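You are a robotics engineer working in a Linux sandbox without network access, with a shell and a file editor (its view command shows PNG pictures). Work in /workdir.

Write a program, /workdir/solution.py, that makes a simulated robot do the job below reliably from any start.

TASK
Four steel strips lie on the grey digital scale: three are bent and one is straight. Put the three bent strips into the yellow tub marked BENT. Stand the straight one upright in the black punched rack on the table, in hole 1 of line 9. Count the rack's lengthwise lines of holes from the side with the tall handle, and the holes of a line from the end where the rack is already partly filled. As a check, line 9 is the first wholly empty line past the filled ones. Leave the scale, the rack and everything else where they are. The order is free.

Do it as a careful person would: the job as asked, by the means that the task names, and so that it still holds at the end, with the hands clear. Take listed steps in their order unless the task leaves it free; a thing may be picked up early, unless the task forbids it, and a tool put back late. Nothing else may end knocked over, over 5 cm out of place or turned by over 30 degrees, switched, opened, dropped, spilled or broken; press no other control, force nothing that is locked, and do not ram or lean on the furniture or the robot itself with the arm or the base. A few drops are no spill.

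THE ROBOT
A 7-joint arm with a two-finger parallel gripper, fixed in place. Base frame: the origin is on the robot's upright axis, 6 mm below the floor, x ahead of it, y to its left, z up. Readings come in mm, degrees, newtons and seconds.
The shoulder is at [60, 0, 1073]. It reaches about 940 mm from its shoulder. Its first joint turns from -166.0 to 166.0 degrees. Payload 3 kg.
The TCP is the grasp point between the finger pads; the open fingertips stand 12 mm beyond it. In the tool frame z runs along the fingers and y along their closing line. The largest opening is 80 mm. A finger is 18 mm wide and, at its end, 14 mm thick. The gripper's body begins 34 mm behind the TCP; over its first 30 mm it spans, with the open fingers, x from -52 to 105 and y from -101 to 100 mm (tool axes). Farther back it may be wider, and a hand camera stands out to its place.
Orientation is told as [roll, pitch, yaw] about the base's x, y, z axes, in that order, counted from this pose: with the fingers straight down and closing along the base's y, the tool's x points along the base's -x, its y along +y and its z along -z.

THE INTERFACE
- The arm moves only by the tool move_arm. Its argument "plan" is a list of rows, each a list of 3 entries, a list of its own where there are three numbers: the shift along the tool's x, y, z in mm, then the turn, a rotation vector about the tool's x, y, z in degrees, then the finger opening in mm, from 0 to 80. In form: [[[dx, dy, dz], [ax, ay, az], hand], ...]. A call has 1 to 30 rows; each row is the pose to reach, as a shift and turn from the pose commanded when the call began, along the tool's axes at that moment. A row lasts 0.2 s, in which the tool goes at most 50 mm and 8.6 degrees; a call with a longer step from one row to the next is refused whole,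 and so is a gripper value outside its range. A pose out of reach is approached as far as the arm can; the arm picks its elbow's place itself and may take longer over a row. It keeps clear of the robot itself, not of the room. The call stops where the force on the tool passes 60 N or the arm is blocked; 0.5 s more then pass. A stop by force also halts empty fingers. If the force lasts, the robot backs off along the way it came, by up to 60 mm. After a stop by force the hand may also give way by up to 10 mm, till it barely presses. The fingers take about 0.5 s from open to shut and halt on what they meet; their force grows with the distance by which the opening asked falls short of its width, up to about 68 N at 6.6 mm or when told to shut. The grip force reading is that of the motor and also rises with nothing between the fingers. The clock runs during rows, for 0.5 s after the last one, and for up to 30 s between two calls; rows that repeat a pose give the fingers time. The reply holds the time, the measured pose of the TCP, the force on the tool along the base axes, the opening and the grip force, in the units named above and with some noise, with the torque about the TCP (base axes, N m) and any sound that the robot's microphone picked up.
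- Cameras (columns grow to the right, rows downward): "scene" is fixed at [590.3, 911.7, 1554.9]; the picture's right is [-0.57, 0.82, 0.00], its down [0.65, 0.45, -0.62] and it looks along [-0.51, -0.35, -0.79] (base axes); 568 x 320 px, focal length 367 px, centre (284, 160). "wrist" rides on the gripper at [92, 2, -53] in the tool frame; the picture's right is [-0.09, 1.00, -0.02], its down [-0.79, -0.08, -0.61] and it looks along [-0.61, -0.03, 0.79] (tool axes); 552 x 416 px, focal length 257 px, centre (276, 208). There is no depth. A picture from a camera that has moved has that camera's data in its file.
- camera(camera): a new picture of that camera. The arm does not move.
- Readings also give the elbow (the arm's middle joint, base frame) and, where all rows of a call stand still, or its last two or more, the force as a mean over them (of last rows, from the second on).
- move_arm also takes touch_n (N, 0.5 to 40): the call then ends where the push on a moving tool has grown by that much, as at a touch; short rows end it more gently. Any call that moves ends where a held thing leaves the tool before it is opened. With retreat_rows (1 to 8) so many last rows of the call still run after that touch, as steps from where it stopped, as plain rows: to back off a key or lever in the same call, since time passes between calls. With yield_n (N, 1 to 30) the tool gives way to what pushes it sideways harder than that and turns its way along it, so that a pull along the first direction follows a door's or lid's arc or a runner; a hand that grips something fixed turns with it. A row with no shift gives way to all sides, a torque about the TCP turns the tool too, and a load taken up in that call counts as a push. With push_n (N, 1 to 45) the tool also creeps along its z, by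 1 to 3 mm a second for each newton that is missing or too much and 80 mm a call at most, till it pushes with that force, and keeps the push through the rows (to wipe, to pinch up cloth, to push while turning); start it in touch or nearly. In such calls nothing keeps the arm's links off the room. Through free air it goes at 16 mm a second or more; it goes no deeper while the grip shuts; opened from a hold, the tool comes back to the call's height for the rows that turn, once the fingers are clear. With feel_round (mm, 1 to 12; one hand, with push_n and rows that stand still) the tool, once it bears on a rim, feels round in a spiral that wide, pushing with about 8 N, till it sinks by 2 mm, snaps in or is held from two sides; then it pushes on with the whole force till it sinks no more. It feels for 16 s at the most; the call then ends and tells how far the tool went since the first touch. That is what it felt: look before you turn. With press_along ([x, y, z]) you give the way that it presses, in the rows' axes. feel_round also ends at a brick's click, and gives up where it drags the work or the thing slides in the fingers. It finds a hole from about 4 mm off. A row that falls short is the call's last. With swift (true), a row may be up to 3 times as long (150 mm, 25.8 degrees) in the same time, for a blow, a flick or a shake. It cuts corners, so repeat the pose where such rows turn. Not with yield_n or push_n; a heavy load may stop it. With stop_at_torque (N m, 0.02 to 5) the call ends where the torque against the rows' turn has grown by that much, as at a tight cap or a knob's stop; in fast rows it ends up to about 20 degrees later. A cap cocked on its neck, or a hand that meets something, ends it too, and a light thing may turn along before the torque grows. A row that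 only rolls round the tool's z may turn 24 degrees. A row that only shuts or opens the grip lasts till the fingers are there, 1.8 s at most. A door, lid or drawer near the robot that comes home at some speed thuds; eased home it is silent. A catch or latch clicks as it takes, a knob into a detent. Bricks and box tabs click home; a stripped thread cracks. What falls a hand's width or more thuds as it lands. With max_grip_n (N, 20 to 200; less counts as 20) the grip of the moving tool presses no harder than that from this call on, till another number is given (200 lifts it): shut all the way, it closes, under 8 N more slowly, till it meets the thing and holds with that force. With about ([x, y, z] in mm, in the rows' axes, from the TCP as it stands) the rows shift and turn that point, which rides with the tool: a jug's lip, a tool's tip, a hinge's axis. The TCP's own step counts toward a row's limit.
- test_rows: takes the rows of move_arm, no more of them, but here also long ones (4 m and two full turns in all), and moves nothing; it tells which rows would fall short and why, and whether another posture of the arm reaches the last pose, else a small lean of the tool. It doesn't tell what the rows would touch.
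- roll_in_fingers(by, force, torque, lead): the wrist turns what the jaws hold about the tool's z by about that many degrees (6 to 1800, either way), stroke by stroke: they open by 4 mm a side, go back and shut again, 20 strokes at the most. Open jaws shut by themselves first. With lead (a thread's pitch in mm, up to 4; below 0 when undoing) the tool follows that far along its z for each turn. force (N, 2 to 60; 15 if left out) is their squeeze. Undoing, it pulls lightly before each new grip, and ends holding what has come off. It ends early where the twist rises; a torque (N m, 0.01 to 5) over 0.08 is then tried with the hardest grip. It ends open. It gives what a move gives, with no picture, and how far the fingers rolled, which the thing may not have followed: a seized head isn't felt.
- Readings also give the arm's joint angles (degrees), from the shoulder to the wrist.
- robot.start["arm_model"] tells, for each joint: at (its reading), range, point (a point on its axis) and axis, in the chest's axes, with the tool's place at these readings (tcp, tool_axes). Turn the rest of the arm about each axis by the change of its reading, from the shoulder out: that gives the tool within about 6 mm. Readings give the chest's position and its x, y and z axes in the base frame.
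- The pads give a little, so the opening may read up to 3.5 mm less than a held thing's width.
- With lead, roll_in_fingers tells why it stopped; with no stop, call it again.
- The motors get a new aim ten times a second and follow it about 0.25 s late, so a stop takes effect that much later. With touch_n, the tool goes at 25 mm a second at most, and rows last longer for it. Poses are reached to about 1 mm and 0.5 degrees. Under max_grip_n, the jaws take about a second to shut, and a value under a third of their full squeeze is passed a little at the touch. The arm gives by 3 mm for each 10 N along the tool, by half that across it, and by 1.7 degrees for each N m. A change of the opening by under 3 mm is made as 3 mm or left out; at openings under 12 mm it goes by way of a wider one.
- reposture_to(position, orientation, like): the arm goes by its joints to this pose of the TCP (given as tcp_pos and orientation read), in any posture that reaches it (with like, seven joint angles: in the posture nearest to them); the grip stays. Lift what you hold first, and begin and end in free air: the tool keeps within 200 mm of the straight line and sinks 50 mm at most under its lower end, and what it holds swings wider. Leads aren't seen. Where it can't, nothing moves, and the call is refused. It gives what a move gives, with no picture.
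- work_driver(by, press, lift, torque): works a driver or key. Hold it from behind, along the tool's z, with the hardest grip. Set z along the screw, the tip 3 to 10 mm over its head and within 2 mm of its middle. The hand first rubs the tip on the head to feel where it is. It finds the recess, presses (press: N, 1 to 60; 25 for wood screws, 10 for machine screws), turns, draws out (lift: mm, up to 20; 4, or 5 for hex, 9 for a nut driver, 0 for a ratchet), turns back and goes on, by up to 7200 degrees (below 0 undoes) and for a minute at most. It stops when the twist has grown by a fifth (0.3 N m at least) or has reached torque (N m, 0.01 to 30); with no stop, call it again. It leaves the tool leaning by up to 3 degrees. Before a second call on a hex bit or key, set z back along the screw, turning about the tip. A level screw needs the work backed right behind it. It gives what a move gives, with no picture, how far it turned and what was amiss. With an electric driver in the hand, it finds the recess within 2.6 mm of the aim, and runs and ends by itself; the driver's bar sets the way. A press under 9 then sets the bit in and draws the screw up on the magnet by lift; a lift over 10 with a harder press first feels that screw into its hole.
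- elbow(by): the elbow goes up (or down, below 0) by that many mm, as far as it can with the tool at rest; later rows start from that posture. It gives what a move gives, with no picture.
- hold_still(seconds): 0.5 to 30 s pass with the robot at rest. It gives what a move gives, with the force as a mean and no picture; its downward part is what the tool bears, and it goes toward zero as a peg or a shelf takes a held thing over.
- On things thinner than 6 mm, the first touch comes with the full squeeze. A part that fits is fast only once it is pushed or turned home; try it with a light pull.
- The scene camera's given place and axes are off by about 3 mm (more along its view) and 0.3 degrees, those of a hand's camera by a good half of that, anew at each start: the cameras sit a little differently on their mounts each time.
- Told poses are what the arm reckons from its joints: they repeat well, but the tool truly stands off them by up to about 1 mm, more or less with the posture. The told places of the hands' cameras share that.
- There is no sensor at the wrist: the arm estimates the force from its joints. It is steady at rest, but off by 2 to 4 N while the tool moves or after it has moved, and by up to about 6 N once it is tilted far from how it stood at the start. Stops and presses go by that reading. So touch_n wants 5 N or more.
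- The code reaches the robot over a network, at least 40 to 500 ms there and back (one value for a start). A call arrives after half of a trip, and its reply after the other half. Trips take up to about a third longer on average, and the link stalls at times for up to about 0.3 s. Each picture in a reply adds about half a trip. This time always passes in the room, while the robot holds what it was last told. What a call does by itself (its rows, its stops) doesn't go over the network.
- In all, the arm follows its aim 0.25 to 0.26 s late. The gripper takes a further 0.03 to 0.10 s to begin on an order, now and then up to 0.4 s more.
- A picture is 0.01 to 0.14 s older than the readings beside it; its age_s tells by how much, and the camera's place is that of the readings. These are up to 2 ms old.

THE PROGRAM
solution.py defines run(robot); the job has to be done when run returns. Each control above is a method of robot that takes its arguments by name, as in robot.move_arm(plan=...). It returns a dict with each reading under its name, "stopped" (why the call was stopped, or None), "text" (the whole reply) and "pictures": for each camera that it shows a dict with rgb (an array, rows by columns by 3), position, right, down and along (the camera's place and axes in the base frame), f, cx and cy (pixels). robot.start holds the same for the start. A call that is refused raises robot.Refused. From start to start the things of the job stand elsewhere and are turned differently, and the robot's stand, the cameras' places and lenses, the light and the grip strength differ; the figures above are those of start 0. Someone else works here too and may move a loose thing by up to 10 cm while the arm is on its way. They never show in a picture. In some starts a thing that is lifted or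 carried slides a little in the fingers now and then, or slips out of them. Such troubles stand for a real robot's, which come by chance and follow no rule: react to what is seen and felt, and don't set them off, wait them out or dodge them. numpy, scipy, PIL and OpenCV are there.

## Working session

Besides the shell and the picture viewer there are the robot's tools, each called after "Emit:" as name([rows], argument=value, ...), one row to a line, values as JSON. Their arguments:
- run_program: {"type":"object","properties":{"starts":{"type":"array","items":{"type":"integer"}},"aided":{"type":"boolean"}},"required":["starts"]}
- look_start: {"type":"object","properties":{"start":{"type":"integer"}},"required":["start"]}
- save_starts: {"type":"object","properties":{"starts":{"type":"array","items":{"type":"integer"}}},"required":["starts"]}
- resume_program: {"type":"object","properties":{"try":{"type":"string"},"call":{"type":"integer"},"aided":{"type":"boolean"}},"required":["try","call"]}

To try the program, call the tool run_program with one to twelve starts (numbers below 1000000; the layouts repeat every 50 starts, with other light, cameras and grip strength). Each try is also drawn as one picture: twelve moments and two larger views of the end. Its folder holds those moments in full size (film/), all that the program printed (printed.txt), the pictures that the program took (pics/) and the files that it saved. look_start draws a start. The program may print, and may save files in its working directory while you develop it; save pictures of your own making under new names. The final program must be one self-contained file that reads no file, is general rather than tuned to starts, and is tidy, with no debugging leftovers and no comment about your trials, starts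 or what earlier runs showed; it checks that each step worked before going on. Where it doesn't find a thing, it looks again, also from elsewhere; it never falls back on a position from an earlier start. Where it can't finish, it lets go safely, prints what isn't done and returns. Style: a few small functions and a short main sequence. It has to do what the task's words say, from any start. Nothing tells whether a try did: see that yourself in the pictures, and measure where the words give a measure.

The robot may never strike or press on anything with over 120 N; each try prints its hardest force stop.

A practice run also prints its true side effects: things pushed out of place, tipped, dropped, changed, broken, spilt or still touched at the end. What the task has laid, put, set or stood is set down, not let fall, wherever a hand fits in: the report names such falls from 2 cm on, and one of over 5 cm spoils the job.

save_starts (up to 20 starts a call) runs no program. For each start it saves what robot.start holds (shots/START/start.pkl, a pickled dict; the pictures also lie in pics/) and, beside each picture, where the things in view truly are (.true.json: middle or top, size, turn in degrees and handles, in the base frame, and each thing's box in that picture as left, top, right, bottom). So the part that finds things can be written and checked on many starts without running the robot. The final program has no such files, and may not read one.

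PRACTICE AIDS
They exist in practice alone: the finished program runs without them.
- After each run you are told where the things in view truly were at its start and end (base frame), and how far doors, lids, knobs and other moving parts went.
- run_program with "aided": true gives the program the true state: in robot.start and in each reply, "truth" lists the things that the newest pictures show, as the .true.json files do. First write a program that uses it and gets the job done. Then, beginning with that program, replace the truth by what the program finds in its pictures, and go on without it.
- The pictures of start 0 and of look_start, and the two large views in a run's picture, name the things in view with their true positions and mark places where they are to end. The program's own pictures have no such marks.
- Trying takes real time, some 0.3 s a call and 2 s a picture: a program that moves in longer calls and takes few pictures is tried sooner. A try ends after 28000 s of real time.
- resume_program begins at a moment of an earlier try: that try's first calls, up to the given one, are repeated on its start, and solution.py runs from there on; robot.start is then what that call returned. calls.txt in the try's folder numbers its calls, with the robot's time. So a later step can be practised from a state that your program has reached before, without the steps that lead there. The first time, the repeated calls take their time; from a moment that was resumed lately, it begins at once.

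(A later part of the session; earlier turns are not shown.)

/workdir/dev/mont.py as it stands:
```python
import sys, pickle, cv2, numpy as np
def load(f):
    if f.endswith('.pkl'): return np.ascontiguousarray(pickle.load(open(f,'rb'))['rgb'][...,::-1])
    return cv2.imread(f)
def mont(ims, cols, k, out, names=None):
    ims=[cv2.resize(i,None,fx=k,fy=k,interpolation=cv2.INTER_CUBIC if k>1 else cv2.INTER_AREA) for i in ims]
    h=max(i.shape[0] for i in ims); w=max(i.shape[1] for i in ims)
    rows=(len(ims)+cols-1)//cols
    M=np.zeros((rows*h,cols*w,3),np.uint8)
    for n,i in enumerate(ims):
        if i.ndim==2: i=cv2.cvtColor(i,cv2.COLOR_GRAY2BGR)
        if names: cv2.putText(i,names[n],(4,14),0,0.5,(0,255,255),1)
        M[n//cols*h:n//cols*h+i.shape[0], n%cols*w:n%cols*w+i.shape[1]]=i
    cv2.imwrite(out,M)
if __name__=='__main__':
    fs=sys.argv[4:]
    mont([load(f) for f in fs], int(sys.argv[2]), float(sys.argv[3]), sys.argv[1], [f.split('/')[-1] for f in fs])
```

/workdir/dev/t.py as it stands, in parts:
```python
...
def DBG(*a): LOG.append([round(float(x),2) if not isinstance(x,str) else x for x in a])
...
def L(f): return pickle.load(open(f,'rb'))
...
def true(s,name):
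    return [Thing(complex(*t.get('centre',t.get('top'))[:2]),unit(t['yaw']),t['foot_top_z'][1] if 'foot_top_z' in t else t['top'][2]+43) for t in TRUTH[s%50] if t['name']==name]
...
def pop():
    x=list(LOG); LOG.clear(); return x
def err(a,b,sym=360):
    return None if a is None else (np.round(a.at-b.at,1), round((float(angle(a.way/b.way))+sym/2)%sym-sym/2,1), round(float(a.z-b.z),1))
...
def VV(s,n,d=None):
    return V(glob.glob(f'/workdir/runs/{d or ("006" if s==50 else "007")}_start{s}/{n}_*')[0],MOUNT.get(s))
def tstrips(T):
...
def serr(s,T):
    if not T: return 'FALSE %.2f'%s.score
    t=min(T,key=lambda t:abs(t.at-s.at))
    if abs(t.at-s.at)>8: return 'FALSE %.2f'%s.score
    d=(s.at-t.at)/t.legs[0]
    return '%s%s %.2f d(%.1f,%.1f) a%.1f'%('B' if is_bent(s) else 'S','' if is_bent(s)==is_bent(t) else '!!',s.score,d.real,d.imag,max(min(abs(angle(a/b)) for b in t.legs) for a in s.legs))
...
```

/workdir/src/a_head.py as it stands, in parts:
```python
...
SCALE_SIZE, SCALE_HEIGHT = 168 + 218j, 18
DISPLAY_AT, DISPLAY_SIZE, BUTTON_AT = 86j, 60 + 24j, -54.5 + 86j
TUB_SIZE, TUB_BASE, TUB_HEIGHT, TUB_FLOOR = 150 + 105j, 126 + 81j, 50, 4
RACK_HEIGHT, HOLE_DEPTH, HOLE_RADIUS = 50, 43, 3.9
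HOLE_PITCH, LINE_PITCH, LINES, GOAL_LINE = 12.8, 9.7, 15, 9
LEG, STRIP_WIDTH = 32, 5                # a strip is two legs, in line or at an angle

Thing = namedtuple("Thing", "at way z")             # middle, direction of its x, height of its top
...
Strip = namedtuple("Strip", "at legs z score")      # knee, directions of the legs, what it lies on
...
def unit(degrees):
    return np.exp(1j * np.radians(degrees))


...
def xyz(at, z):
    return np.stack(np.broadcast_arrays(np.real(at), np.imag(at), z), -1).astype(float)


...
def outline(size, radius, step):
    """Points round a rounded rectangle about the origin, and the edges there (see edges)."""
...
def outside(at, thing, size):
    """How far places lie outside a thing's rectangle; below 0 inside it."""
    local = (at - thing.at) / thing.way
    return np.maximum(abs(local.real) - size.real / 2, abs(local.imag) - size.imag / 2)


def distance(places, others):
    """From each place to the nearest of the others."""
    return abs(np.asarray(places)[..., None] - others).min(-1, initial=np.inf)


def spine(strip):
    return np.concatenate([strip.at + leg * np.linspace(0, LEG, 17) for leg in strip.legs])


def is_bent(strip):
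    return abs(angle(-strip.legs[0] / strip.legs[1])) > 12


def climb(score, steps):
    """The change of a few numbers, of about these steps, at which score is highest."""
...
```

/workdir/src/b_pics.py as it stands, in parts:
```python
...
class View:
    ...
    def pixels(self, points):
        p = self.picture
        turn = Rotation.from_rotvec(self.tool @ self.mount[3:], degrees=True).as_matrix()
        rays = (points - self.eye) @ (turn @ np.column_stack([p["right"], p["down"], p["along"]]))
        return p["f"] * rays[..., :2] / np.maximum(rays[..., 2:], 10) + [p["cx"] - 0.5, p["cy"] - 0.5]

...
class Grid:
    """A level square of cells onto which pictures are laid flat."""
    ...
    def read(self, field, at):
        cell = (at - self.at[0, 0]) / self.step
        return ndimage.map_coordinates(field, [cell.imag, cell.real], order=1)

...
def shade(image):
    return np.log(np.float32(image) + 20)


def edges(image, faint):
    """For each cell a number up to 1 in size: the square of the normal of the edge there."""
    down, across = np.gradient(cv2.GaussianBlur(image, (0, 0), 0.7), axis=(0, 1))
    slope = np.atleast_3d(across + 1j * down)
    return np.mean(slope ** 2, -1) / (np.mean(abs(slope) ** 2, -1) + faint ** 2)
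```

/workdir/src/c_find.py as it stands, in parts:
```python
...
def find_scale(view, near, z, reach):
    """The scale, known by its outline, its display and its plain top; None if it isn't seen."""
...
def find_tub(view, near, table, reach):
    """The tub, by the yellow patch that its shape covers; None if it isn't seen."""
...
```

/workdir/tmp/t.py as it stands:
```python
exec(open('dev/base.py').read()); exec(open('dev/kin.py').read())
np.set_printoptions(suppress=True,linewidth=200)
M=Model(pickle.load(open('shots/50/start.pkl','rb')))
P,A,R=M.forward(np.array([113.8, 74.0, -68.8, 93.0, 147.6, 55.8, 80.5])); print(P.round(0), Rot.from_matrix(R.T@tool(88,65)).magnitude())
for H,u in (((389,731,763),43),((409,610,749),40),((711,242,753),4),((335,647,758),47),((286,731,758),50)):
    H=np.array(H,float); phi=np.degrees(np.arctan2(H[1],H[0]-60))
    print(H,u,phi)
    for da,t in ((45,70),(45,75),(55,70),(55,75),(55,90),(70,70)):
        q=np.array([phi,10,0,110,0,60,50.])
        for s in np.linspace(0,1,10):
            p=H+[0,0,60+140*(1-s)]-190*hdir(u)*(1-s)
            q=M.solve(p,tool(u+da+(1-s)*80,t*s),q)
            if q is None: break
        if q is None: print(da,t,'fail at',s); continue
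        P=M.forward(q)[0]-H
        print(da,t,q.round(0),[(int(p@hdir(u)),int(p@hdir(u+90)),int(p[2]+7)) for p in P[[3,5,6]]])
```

View /workdir/tmp/a.png

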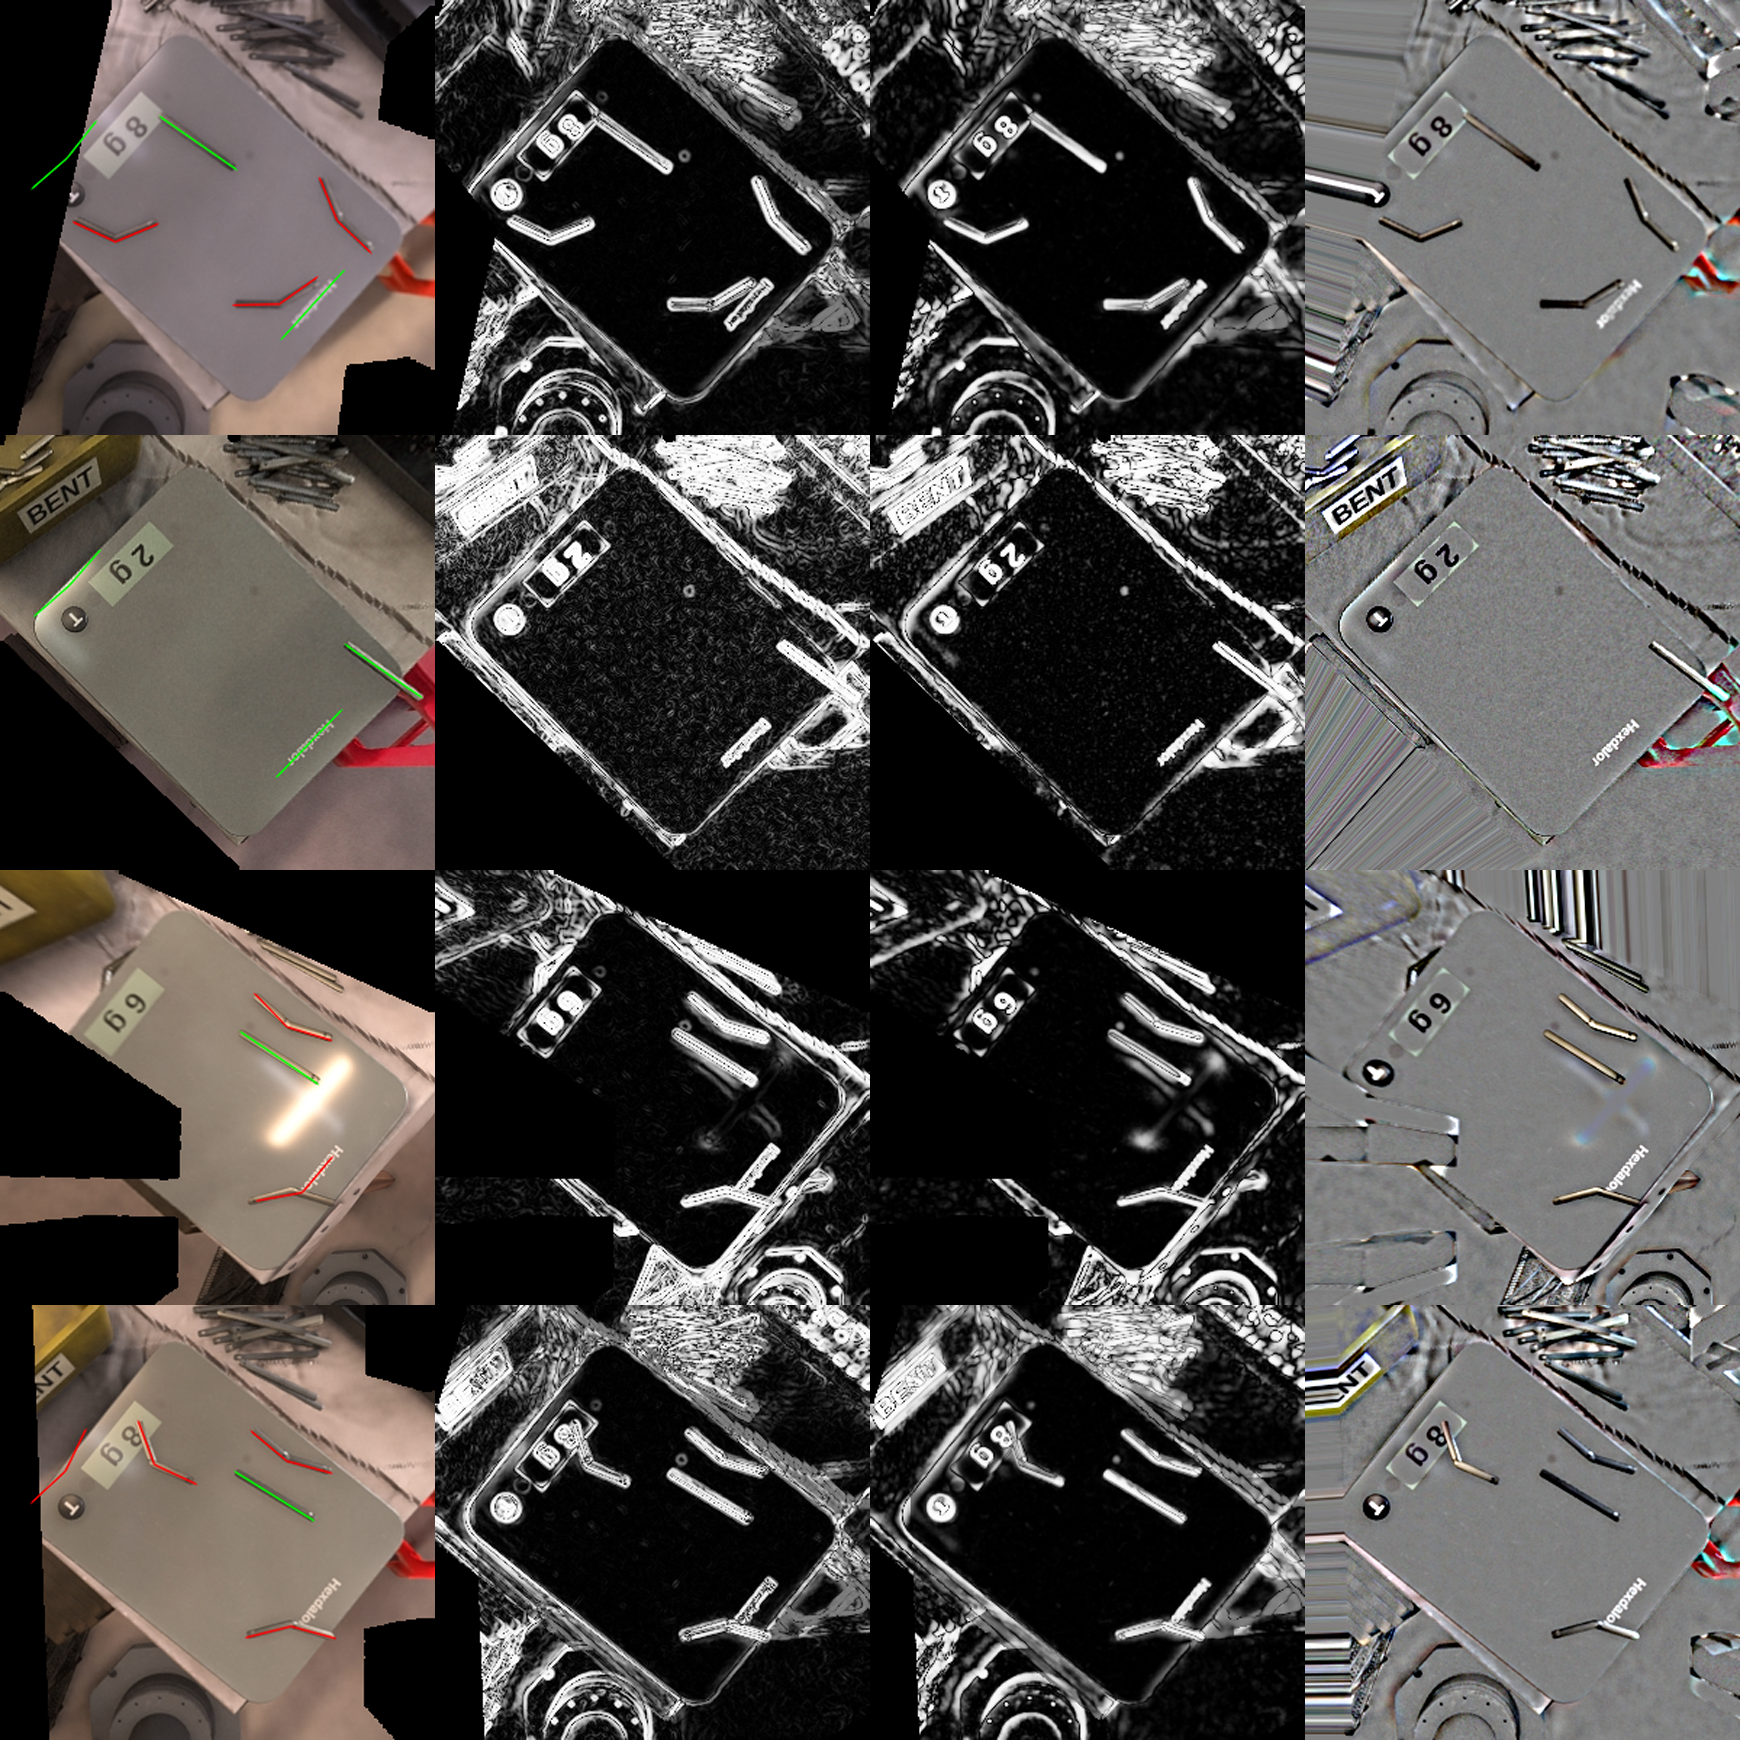

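```bash
cd /workdir && cat > src/e_strips.py <<'EOF'
# ---------------------------------------------------------------- finding the strips

def thin_parts(grid, view):
    """What is left of a picture when all that is wider than a strip is taken out."""
    image, seen = grid.lay(view)
    return shade(image) - shade(cv2.medianBlur(image, 15)), seen


def marked(parts, faint):
    power = np.mean(cv2.GaussianBlur(parts, (0, 0), 0.7) ** 2, -1)
    return power / (power + faint ** 2)


def scale_lines(at, scale):
    """The edges that the scale's rim and its printed name make."""
    local, rim = (at - scale.at) / scale.way, abs(outside(at, scale, SCALE_SIZE)) < 7
    sides = rim & (abs(local.real) > SCALE_SIZE.real / 2 - 7)
    name = outside(at - NAME_AT * scale.way, scale, NAME_SIZE) < 0
    return np.select([sides, rim | name], [1, -1]) * scale.way ** 2


def strip_fields(grid, views, scale, earlier=None):
    """Edges and marks of thin things; given earlier views from the same places, of new ones only."""
    edge, mark, count = 0, 0, 0
    for k, view in enumerate(views):
        parts, seen = thin_parts(grid, view)
        count = count + seen
        if earlier:
            change = cv2.blur(marked(parts - thin_parts(grid, earlier[k])[0], 0.1), (3, 3))
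            seen = seen * np.clip(4 * cv2.dilate(change, np.ones((5, 5))) - 0.8, 0, 1)
        edge, mark = edge + seen * edges(parts, 0.025), mark + seen * marked(parts, 0.06)
    lines = 0 if earlier else scale_lines(grid.at, scale)
    edge, mark = edge - 0.8 * lines * np.maximum((edge * np.conj(lines)).real, 0), mark * (1 - abs(lines) / 2)
    return edge / np.maximum(count, 1), mark / np.maximum(count, 1)


def leg_score(fit, edge, mark, leg):
    """Both sides of a leg are edges, with a mark between them and none beside or beyond."""
    middle = np.arange(3, LEG)
    sides = [fit(edge, (middle + side * 2.5j) * leg, -leg ** 2) for side in (1, -1)]
    points = np.concatenate([middle + 1j, middle - 1j, middle + 6j, middle - 6j, LEG + np.arange(1, 7, 0.5)])
    signs = np.where(np.arange(len(points)) < 2 * len(middle), 1, -1)
    return 0.6 * np.minimum(*sides) + 0.9 * fit(mark, points * leg, signs)


def refine_strip(grid, fields, strip):
    def model(x):
        bend = x[3] * is_bent(strip)
        return strip.at + complex(x[0], x[1]), (strip.legs[0] * unit(x[2]), strip.legs[1] * unit(x[2] + bend))

    def scores(x):
        at, legs = model(x)
        return [leg_score(lambda field, points, values: grid.fit(field, at + points, values), *fields, leg)
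                for leg in legs]

    best = climb(lambda x: sum(scores(x)), [1, 1, 2, 2])[0]
    return Strip(*model(best), strip.z, min(scores(best)))


def find_strips(grid, fields, allowed):
    """The strips whose middles lie on the allowed cells, the clearest first."""
    ways = unit(np.arange(0, 360, 5))
    legs = np.array([leg_score(grid.sweep, *fields, way) for way in ways])
    turns = [(180 + bend) // 5 for bend in (0, *range(20, 65, 5))]
    scores = np.max([np.minimum(legs, np.roll(legs, turn, 0)).max(0) for turn in turns], 0) * allowed
    strips = []
    for _ in range(12):
        row, column = np.unravel_index(scores.argmax(), scores.shape)
        if scores[row, column] < 0.2:
            break
        here = legs[:, row, column]
        k, turn = max(product(range(len(ways)), turns), key=lambda p: min(here[p[0]], here[p[0] - p[1]]))
        strip = Strip(grid.at[row, column], (ways[k], ways[k - turn]), grid.z - STRIP_SHOWS, 0)
        scores[distance(grid.at, spine(strip)) < 8] = 0
        strip = refine_strip(grid, fields, strip)
        if all(np.mean(distance(spine(strip), spine(other)) < 4) < 0.25 for other in strips):
            strips.append(strip)
    DBG('strips', *[f'{"SB"[int(is_bent(s))]}{s.score:.2f}@{s.at:.0f}' for s in strips])
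    return sorted(strips, key=lambda strip: -strip.score)


EOF
python3 - <<'EOF'
def sub(f,a,b,n=1):
    s=open(f).read(); assert s.count(a)>=1,(f,a); open(f,'w').write(s.replace(a,b))
sub('src/a_head.py','''DISPLAY_AT, DISPLAY_SIZE, BUTTON_AT = 86j, 60 + 24j, -54.5 + 86j
''','''DISPLAY_AT, DISPLAY_SIZE, BUTTON_AT = 86j, 60 + 24j, -54.5 + 86j
NAME_AT, NAME_SIZE = -90j, 46 + 14j
''')
sub('src/a_head.py','''LEG, STRIP_WIDTH = 32, 5                # a strip is two legs, in line or at an angle
''','''LEG = 32                                # a strip is two legs, in line or at an angle
STRIP_SHOWS = 1.5                       # height of a lying strip's outline over what it lies on
''')
EOF
cat > tmp/t5.py <<'EOF'
exec(open('dev/t.py').read())
for s,nss in ((50,'00 01,02,04,00 01 02'),(0,'05,06,05 06,05 06 07,08,14,20,26,27'),(40,'05,06,05 06,05 06 07,08,14,20,26,27'),(59,'05,06,05 06,05 06 07,08,14,20,26,27')):
    sc=true(s,'digital scale')[0]
    sc=find_scale(VV(s,'06' if s!=50 else '00'),sc.at,sc.z,200)._replace(z=sc.z)
    for ns in nss.split(','):
        vs=[VV(s,n) for n in ns.split()]; t=time.time(); T=tstrips(vs[0].picture['truth'])
        g=Grid(sc.at,sc.z+1.5,160,1)
        S=find_strips(g,strip_fields(g,vs,sc),outside(g.at,sc,SCALE_SIZE)<-2)
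        print(s,ns,len(T),[serr(x,T) for x in S],round(time.time()-t,1))
EOF
python3 tmp/t5.py
cat > tmp/t7.py <<'EOF'
exec(open('dev/t.py').read())
ims=[];names=[]
for s in (0,40,59):
  for n in ('00','07','12','25'):
    v=VV(s,n); T=true(s,'reject tub')[0]; r=find_tub(v,T.at,T.z-50,200); print(s,n,err(r,T,180),pop())
    im=v.rgb[...,::-1].copy()
    for size,z in ((TUB_SIZE,T.z),(TUB_BASE,T.z-50)):
        for p in v.pixels(xyz(T.at+outline(size,16,6)[0]*T.way,z)): cv2.circle(im,(int(p[0]),int(p[1])),1,(0,0,255),-1)
    ims.append(im);names.append(f'{s} {n}')
mont(ims,4,0.9,'tmp/a.png',names)
EOF
python3 tmp/t7.py
```

```text
50 00 01 4 ['B 0.83 d(-1.0,-0.7) a2.3', 'S 0.78 d(0.2,0.5) a0.2', 'B 0.70 d(1.4,-1.1) a0.9', 'B 0.66 d(0.5,1.6) a3.6', 'FALSE 0.20'] 3.0
50 02 4 ['B 0.76 d(-0.2,0.8) a0.9', 'B 0.73 d(-3.4,-0.4) a3.2', 'S 0.72 d(0.7,0.5) a0.2', 'B 0.63 d(-0.5,1.6) a2.2'] 2.8
50 04 4 ['B 0.79 d(-0.4,0.9) a0.7', 'B 0.74 d(-1.0,-1.0) a1.3', 'S 0.73 d(0.6,0.4) a0.1', 'B 0.62 d(-0.5,1.7) a2.1', 'FALSE 0.22'] 3.0
50 00 01 02 4 ['B 0.81 d(-0.9,-0.8) a2.0', 'S 0.76 d(0.6,0.5) a0.2', 'B 0.71 d(0.2,1.7) a2.4', 'B 0.65 d(-0.5,1.6) a2.0'] 3.1
0 05 4 ['B 0.81 d(-2.7,-1.9) a1.9', 'B 0.75 d(-0.5,2.8) a2.8', 'B 0.70 d(1.7,-0.4) a0.9', 'S 0.55 d(0.6,-0.6) a2.3', 'FALSE 0.31', 'FALSE 0.23'] 3.1
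0 06 4 ['B 0.88 d(-2.1,-2.3) a1.7', 'S 0.82 d(-0.0,-1.1) a1.7', 'B 0.63 d(-0.8,-1.4) a2.3', 'B 0.48 d(-0.7,2.3) a5.7'] 3.1
0 05 06 4 ['B 0.82 d(-2.2,-2.1) a1.7', 'B 0.68 d(-1.3,-0.7) a1.2', 'B 0.67 d(-0.9,2.5) a2.5', 'S 0.63 d(0.4,-0.4) a1.4', 'FALSE 0.22'] 3.2
0 05 06 07 4 ['B 0.73 d(-1.9,-1.9) a1.8', 'B 0.66 d(-1.2,-0.4) a2.0', 'S 0.60 d(0.7,-0.6) a1.5', 'B 0.59 d(-0.2,0.6) a0.9'] 2.8
0 08 4 ['B 0.86 d(0.2,0.1) a1.2', 'B 0.69 d(-1.4,-0.6) a1.1', 'B 0.55 d(-0.4,-0.1) a1.7', 'FALSE 0.22'] 2.8
0 14 4 ['S 0.71 d(-0.7,-3.3) a1.1', 'B 0.64 d(-2.0,3.9) a2.5', 'B 0.57 d(-1.0,-0.9) a2.4', 'FALSE 0.19'] 2.7
0 20 4 ['S 0.75 d(1.4,-0.8) a1.3', 'B 0.54 d(-0.8,0.6) a0.8', 'FALSE 0.24'] 2.5
0 26 4 ['S 0.81 d(0.1,-1.7) a2.0'] 2.5
0 27 4 ['S 0.52 d(-0.1,-0.0) a1.9', 'FALSE 0.26', 'FALSE 0.24', 'FALSE 0.21'] 2.6
40 05 4 ['B 0.73 d(-1.1,-1.4) a3.5', 'B 0.66 d(2.2,1.5) a1.1', 'B 0.62 d(0.3,1.0) a7.9', 'S 0.47 d(0.6,0.8) a0.1', 'FALSE 0.27', 'FALSE 0.22', 'FALSE 0.22'] 2.8
40 06 4 ['B 0.63 d(2.7,-0.3) a3.3', 'B 0.62 d(-1.2,-1.4) a5.4', 'B 0.58 d(-2.4,-0.0) a5.5', 'S 0.55 d(1.2,1.7) a1.5'] 2.9
40 05 06 4 ['B 0.61 d(-0.6,-0.2) a4.8', 'B 0.60 d(2.9,0.3) a0.5', 'B 0.57 d(-0.6,1.1) a6.4', 'S 0.54 d(7.5,0.8) a0.7', 'FALSE 0.22'] 2.9
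40 05 06 07 4 ['B 0.63 d(2.8,0.7) a1.0', 'B 0.61 d(-1.4,-0.8) a3.2', 'B 0.51 d(-1.6,0.0) a5.6', 'S 0.49 d(6.8,1.6) a2.5', 'FALSE 0.22'] 2.7
40 08 4 ['S 0.63 d(-0.1,0.8) a0.5', 'FALSE 0.49', 'B 0.47 d(3.7,0.9) a4.7', 'B 0.47 d(-0.7,-1.9) a3.3'] 2.5
40 14 4 ['S 0.59 d(-0.2,0.8) a0.8', 'B 0.37 d(-1.3,-0.5) a1.0', 'B 0.33 d(2.3,1.5) a8.5', 'FALSE 0.27'] 2.5
40 20 4 ['S 0.68 d(0.3,1.6) a0.4', 'B 0.45 d(-1.4,-2.7) a3.7'] 2.4
40 26 4 ['S 0.54 d(1.3,1.0) a3.6', 'FALSE 0.22'] 2.4
40 27 4 ['S 0.55 d(1.0,1.7) a1.1'] 2.3
59 05 4 ['B 0.79 d(-1.0,-0.9) a1.7', 'S 0.72 d(-1.6,-0.1) a1.0', 'B 0.59 d(1.6,1.3) a6.0', 'B 0.53 d(2.1,0.2) a3.0', 'FALSE 0.27', 'FALSE 0.20'] 2.7
59 06 4 ['S 0.86 d(-0.7,-3.1) a0.1', 'B 0.76 d(-1.4,-2.2) a1.7', 'B 0.61 d(0.5,0.7) a0.2', 'B 0.44 d(0.0,-2.7) a5.6', 'FALSE 0.28', 'FALSE 0.23'] 3.2
59 05 06 4 ['S 0.75 d(-0.7,-2.4) a0.1', 'B 0.65 d(-0.9,-1.3) a2.3', 'B 0.57 d(1.4,1.5) a3.4', 'B 0.51 d(1.5,0.4) a2.7', 'FALSE 0.24'] 2.7
59 05 06 07 4 ['S 0.74 d(-0.2,-1.7) a1.9', 'B 0.69 d(-0.6,-1.0) a2.7', 'B 0.52 d(1.6,1.6) a4.7', 'B 0.42 d(0.7,0.6) a1.7'] 2.8
59 08 4 ['S 0.74 d(1.1,-1.4) a1.0', 'B 0.60 d(-0.5,-1.3) a1.9', 'B 0.53 d(0.2,1.3) a4.9', 'FALSE 0.22', 'FALSE 0.16'] 2.7
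59 14 4 ['S 0.74 d(0.1,-0.6) a0.4', 'B 0.63 d(-1.1,-0.6) a2.5', 'B 0.43 d(1.6,-2.9) a5.9'] 2.6
59 20 4 ['B 0.65 d(-0.5,-1.9) a3.9', 'S 0.61 d(2.0,-1.4) a2.0', 'B 0.55 d(2.3,2.7) a3.5'] 2.8
59 26 4 ['B 0.77 d(-0.5,-2.2) a1.0', 'S 0.74 d(0.3,-3.1) a6.5', 'FALSE 0.27', 'FALSE 0.21', 'FALSE 0.18'] 2.7
59 27 4 ['S 0.64 d(1.9,-1.6) a0.0', 'B 0.54 d(3.5,-0.9) a3.2', 'FALSE 0.23'] 2.7
0 00 (np.complex128(-3.2-2.2j), 1.6, 0.0) [['tub', 11355.0, 0.95, -0.58]]
0 07 (np.complex128(-0.6-3.2j), 0.7, 0.0) [['tub', 7969.0, 0.98, -0.63]]
0 12 None [['tub', 34996.0, 0.9, -0.13]]
0 25 None [['tub', 56660.0, 0.88, 0.08]]
40 00 (np.complex128(-4.3-0.7j), 1.3, 0.0) [['tub', 11594.0, 0.92, -0.52]]
40 07 None [['tub', 12683.0, 0.84, -0.37]]
40 12 None [['tub', 40706.0, 0.96, -0.3]]
40 25 None [['tub', 62605.0, 0.94, 0.3]]
59 00 None [['tub', 12096.0, 0.91, -0.39]]
59 07 (np.complex128(4.1-1j), -0.9, 0.0) [['tub', 13707.0, 0.79, -0.48]]
59 12 None [['tub', 50912.0, 0.99, -0.31]]
59 25 None [['tub', 71662.0, 0.98, -0.13]]
```

View /workdir/tmp/a.png

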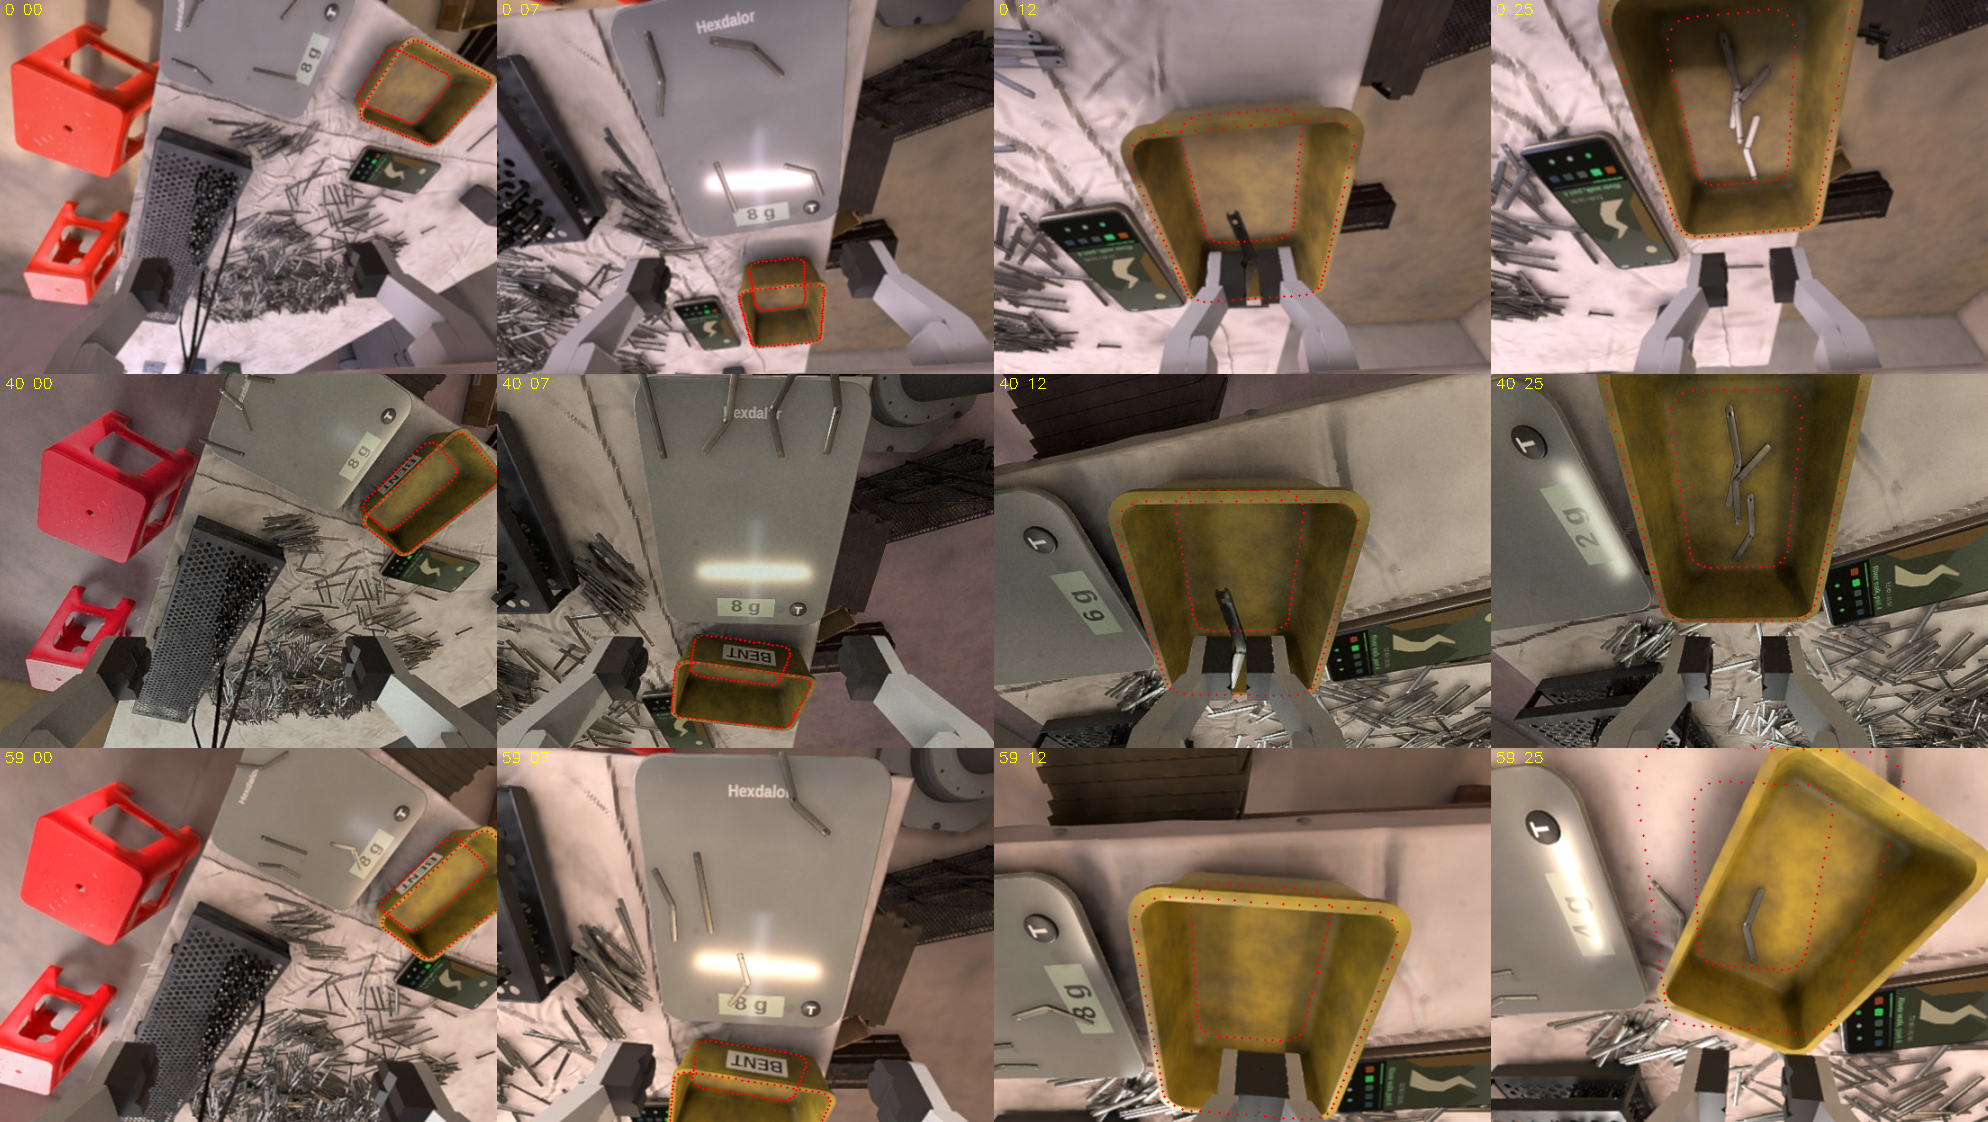

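```bash
cd /workdir && cat > tmp/t8.py <<'EOF'
exec(open('dev/t.py').read())
for s in (59,40,0):
  last={}
  for f in sorted(glob.glob(f'runs/007_start{s}/*.pkl')):
    p=L(f)
    for t in p['truth']:
        if t['name'] in ('reject tub','digital scale','next free hole in row nine') or 'phone' in t['name']:
            k=(t.get('centre',t.get('top')),t['yaw'])
            if last.get(t['name'])!=k: print(s,f.split('/')[-1],t['name'],k,p['tcp'])
            last[t['name']]=k
EOF
python3 tmp/t8.py; grep '^go\|^snap\|^stopped' runs/007_start59/printed.txt | sed -n '/snap 16/,/snap 26/p' | cut -c1-230
```

```text
59 00_over.pkl next free hole in row nine ([286.0, 731.0, 758.0], 50.0) [ 220.   627.7 1078.5]
59 00_over.pkl reject tub ([-4.0, 722.0, 776.0], 43.0) [ 220.   627.7 1078.5]
59 00_over.pkl digital scale ([152.0, 597.0, 760.0], -129.0) [ 220.   627.7 1078.5]
59 12_tub.pkl mobile phone ([-44.0, 892.0, 757.0], 58.0) [-22.2 705.2 844. ]
59 19_tub2.pkl reject tub ([-22.0, 756.0, 776.0], 24.0) [ -1.3 721.5 866.8]
59 25_tub2.pkl reject tub ([-12.0, 743.0, 776.0], 18.0) [ 13.9 739.2 871.5]
40 00_over.pkl next free hole in row nine ([335.0, 647.0, 758.0], 47.0) [ 268.3  541.4 1078.1]
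40 00_over.pkl reject tub ([45.0, 659.0, 776.0], 35.0) [ 268.3  541.4 1078.1]
40 00_over.pkl digital scale ([181.0, 517.0, 760.0], -135.0) [ 268.3  541.4 1078.1]
40 12_tub.pkl mobile phone ([13.0, 823.0, 756.0], 55.0) [ 24.2 645.2 844. ]
40 37_in.pkl next free hole in row nine ([337.0, 648.0, 758.0], 47.0) [319.6 625.2 858.8]
0 00_over.pkl next free hole in row nine ([389.0, 731.0, 763.0], 43.0) [ 274.6  665.1 1075.9]
0 00_over.pkl reject tub ([51.0, 777.0, 781.0], 136.0) [ 274.6  665.1 1075.9]
0 00_over.pkl digital scale ([242.0, 613.0, 765.0], -132.0) [ 274.6  665.1 1075.9]
0 12_tub.pkl mobile phone ([79.0, 929.0, 762.0], 51.0) [ 67.9 759.7 848.7]
0 16_shut.pkl digital scale ([242.0, 614.0, 765.0], -132.0) [184.3 603.8 786.8]
snap 16 shut
go [118.9 632.  844. ] [337.   0.] err [-0.3 -0.  -0.2] [-0.2 -0.2  0.1] None F [-0.5, 0.7, 0.0] w 3.8 52.2 q [ 62.  36.  24. 107. -21.  42. -59.] t 56.9
snap 17 lift
go [ -4. 722. 844.] [223.   0.] err [ 63.6 -46.3  -0.3] [ -0.1  -0.  -58.5] stopped in row 8: the held thing left the tool; the commanded pose is now the measured one F [0.1, 1.1, -1.1] w 0.0 40.2 q [ 77.  40.  15.  97. -13.  45. 
stopped in row 8: the held thing left the tool; the commanded pose is now the measured one
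snap 18 tub
go [ -4. 722. 786.] [223.   0.] err [ 5.9  4.3 24.8] [ 0.5 -0.6  0.1] None F [12.1, -7.3, 40.0] w 0.0 39.2 q [92. 51.  3. 80. -4. 49. 54.] t 62.1
go [ -4. 722. 773.] [223.   0.] err [ 4.4  5.7 39.7] [ 0.4 -0.4  0.4] stopped in row 2: the force on the tool changed by as much as was asked; the commanded pose now lies on the row's line, as far along as the tool got F [-0.8, -1
stopped in row 2: the force on the tool changed by as much as was asked; the commanded pose now lies on the row's line, as far along as the tool got
go [  0.4 727.7 812.7] [223.  -0.] err [-0.9 -0.1  0.8] [0.  0.1 0.1] None F [-0.3, 0.3, 0.3] w 19.9 0.3 q [92. 51.  3. 80. -4. 50. 54.] t 65.4
go [ -4. 722. 871.] [223.   0.] err [ 2.7 -0.5 -4.2] [-0.5 -0.4 -0. ] None F [-0.2, 0.9, -0.9] w 19.9 0.0 q [92. 44.  4. 84. -4. 52. 54.] t 66.6
snap 19 tub2
go [202.1 527.6 859. ] [359.   0.] err [0.1 0.4 1. ] [-0.2  0.1 -0.1] None F [-1.0, 0.7, 0.1] w 19.9 0.1 q [ 46.  22.  28. 128. -18.  35. -92.] t 71.5
snap 20 hover
go [202.1 527.6 789. ] [359.   0.] err [-0.5 -0.2  0.3] [-0.2  0.1 -0.1] None F [-0.1, 0.9, 0.0] w 19.9 0.2 q [ 50.  31.  22. 126. -26.  28. -86.] t 73.0
go [202.1 527.6 789. ] [359.   0.] err [0.7 0.1 0.5] [ 0.4 -0.  -0.1] None F [-1.3, 0.7, 0.3] w 19.9 0.0 q [ 50.  31.  22. 126. -26.  27. -86.] t 74.1
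snap 21 low
go [202.1 527.6 773. ] [359.   0.] err [-0.2  0.   8.5] [-0.1  0.1 -0.1] stopped in row 8: the force on the tool changed by as much as was asked; the commanded pose now lies on the row's line, as far along as the tool got F [-0.2,
stopped in row 8: the force on the tool changed by as much as was asked; the commanded pose now lies on the row's line, as far along as the tool got
go [201.9 527.6 782.1] [359.   0.] err [ 0.1  0.1 -0.6] [0. 0. 0.] None F [-0.1, 1.6, 0.4] w 19.9 0.1 q [ 51.  32.  22. 125. -26.  27. -86.] t 77.8
go [202.  527.7 781.5] [359.   0.] err [ 0.  -0.1  0. ] [0. 0. 0.] None F [-0.4, 1.4, 0.4] w 6.8 52.3 q [ 51.  32.  22. 125. -26.  27. -86.] t 79.3
snap 22 shut
go [202.1 527.6 844. ] [359.   0.] err [0.2 0.3 0.2] [ 0.  -0.3  0.3] None F [-0.8, 0.6, -0.6] w 6.8 52.3 q [ 46.  24.  28. 127. -20.  33. -90.] t 80.8
snap 23 lift
go [ 14.3 739.  844. ] [223.   0.] err [-1.3 -0.7 -0.3] [ 0.   0.  -0.4] None F [-0.7, 0.6, -0.8] w 6.8 51.5 q [92. 50.  3. 77. -3. 53. 52.] t 85.7
snap 24 tub
go [ 14.3 739.  786. ] [223.   0.] err [ 1.2  0.4 -0.5] [0.  0.  0.1] None F [0.0, 2.4, -0.3] w 6.8 51.9 q [92. 56.  3. 75. -3. 49. 52.] t 87.2
go [ 14.3 739.  773. ] [223.   0.] err [-0.2 -0.1  0.4] [0.  0.  0.1] None F [-0.2, 2.1, 0.4] w 6.8 52.2 q [92. 57.  3. 74. -3. 48. 52.] t 88.8
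go [ 14.1 738.9 773.4] [223.   0.] err [ 0.1 -0.1  0. ] [0. 0. 0.] None F [-0.2, 2.1, 0.4] w 19.6 0.1 q [92. 57.  3. 74. -3. 48. 52.] t 89.9
go [ 14.3 739.  871. ] [223.   0.] err [-0.4  0.2  0.5] [0.  0.  0.1] None F [-0.3, 1.1, -0.7] w 19.6 0.2 q [91. 48.  3. 77. -3. 56. 52.] t 91.4
snap 25 tub2
go [157.  611.9 909.6] [230.   5.] err [ 0.5  0.2 -0.2] [ 0.1  0.2 -0.2] None F [-2.0, 1.2, -1.8] w 79.6 0.0 q [ 76.  26.   5. 107.   0.  52.  30.] t 93.5
snap 26 scale4
```

```bash
cd /workdir && cat > tmp/t8.py <<'EOF'
exec(open('dev/t.py').read())
p=L(glob.glob('runs/007_start0/00_*')[0])
for t in p['truth']:
    if t['name'] not in('steel strip',): print({k:v for k,v in t.items() if k not in ('box',)})
st=L('shots/0/start.pkl'); print(st['arm_model'])
# side view of the plane v=const through the handle
ims=[]
H=true(0,'next free hole in row nine')[0]
for vv in (82,90):
  for s,n in ((0,'34'),(0,'43'),(50,'12')):
    v=VV(s,n); uu,zz=np.meshgrid(np.arange(-50,450,1.),np.arange(300,-60,-1.))
    px=v.pixels(xyz(H.at+H.way*(uu+1j*vv),H.z+zz)).astype(np.float32)
    im=cv2.remap(v.rgb,px,None,cv2.INTER_LINEAR)[...,::-1].copy(); im[::50]=255; im[:,::50]=255; ims.append(im)
for n in ('11','13','15'):
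    im=L(glob.glob(f'runs/006_start50/{n}_*')[0])['rgb'][...,::-1]; ims.append(cv2.resize(np.ascontiguousarray(im[100:320,80:385]),(500,360)))
mont(ims,3,1.2,'tmp/a.png')
EOF
python3 tmp/t8.py | cut -c1-1500
```

```text
{'name': 'fallen strip', 'centre': [228.0, 666.0, 775.0], 'size': [64.0, 5.0, 2.0], 'yaw': -36.0, 'tilt': 0, 'foot_top_z': [774.0, 776.0]}
{'name': 'next free hole in row nine', 'top': [389.0, 731.0, 763.0], 'size': [8.0, 8.0], 'yaw': 43.0}
{'name': 'bent strip', 'centre': [330.0, 614.0, 775.0], 'size': [61.0, 12.0, 2.0], 'yaw': -55.0, 'tilt': 0, 'foot_top_z': [774.0, 776.0]}
{'name': 'reject tub', 'centre': [51.0, 777.0, 781.0], 'size': [150.0, 105.0, 50.0], 'yaw': 136.0, 'tilt': 0, 'foot_top_z': [756.0, 806.0]}
{'name': 'bent strip', 'centre': [172.0, 605.0, 775.0], 'size': [58.0, 18.0, 2.0], 'yaw': -2.0, 'tilt': 0, 'foot_top_z': [774.0, 776.0]}
{'name': 'bent strip', 'centre': [284.0, 557.0, 775.0], 'size': [61.0, 14.0, 2.0], 'yaw': 15.0, 'tilt': 0, 'foot_top_z': [774.0, 776.0]}
{'name': 'digital scale', 'centre': [242.0, 613.0, 765.0], 'size': [170.0, 220.0, 18.0], 'yaw': -132.0, 'tilt': 0, 'foot_top_z': [756.0, 774.0]}
{'at': [75.5, -30.77, 1.5, 155.26, 0.98, 55.53, 76.23], 'range': [[-164.0, 164.0], [-99.0, 99.0], [-164.0, 164.0], [6.0, 174.0], [-164.0, 164.0], [-33.0, 179.0], [-209.0, 119.0]], 'point': [[60.0, 0.0, 0.0], [60.0, 0.0, 0.0], [19.5, -156.5, 271.5], [35.2, -87.3, 313.7], [120.1, 265.8, 164.2], [120.1, 265.8, 164.2], [140.9, 351.2, 57.2]], 'axis': [[0.0, 0.0, 1.0], [-0.9682, 0.2503, 0.0], [-0.128, -0.4952, 0.8593], [-0.9735, 0.2284, -0.0134], [0.1956, 0.8006, -0.5664], [-0.9713, 0.2378, 0.0006], [-0.0007, -0.0004, -1.0]], 'slides': [False, False, False, False, False, False, False], 'tcp': [140.9, 351.2, -42.8], 'tool_axes': [[-1.0, -0.0003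, 0.0007], [-0.0003, 1.0, -0.0004], [-0.0007, -0.0004, -1.0]]}
```

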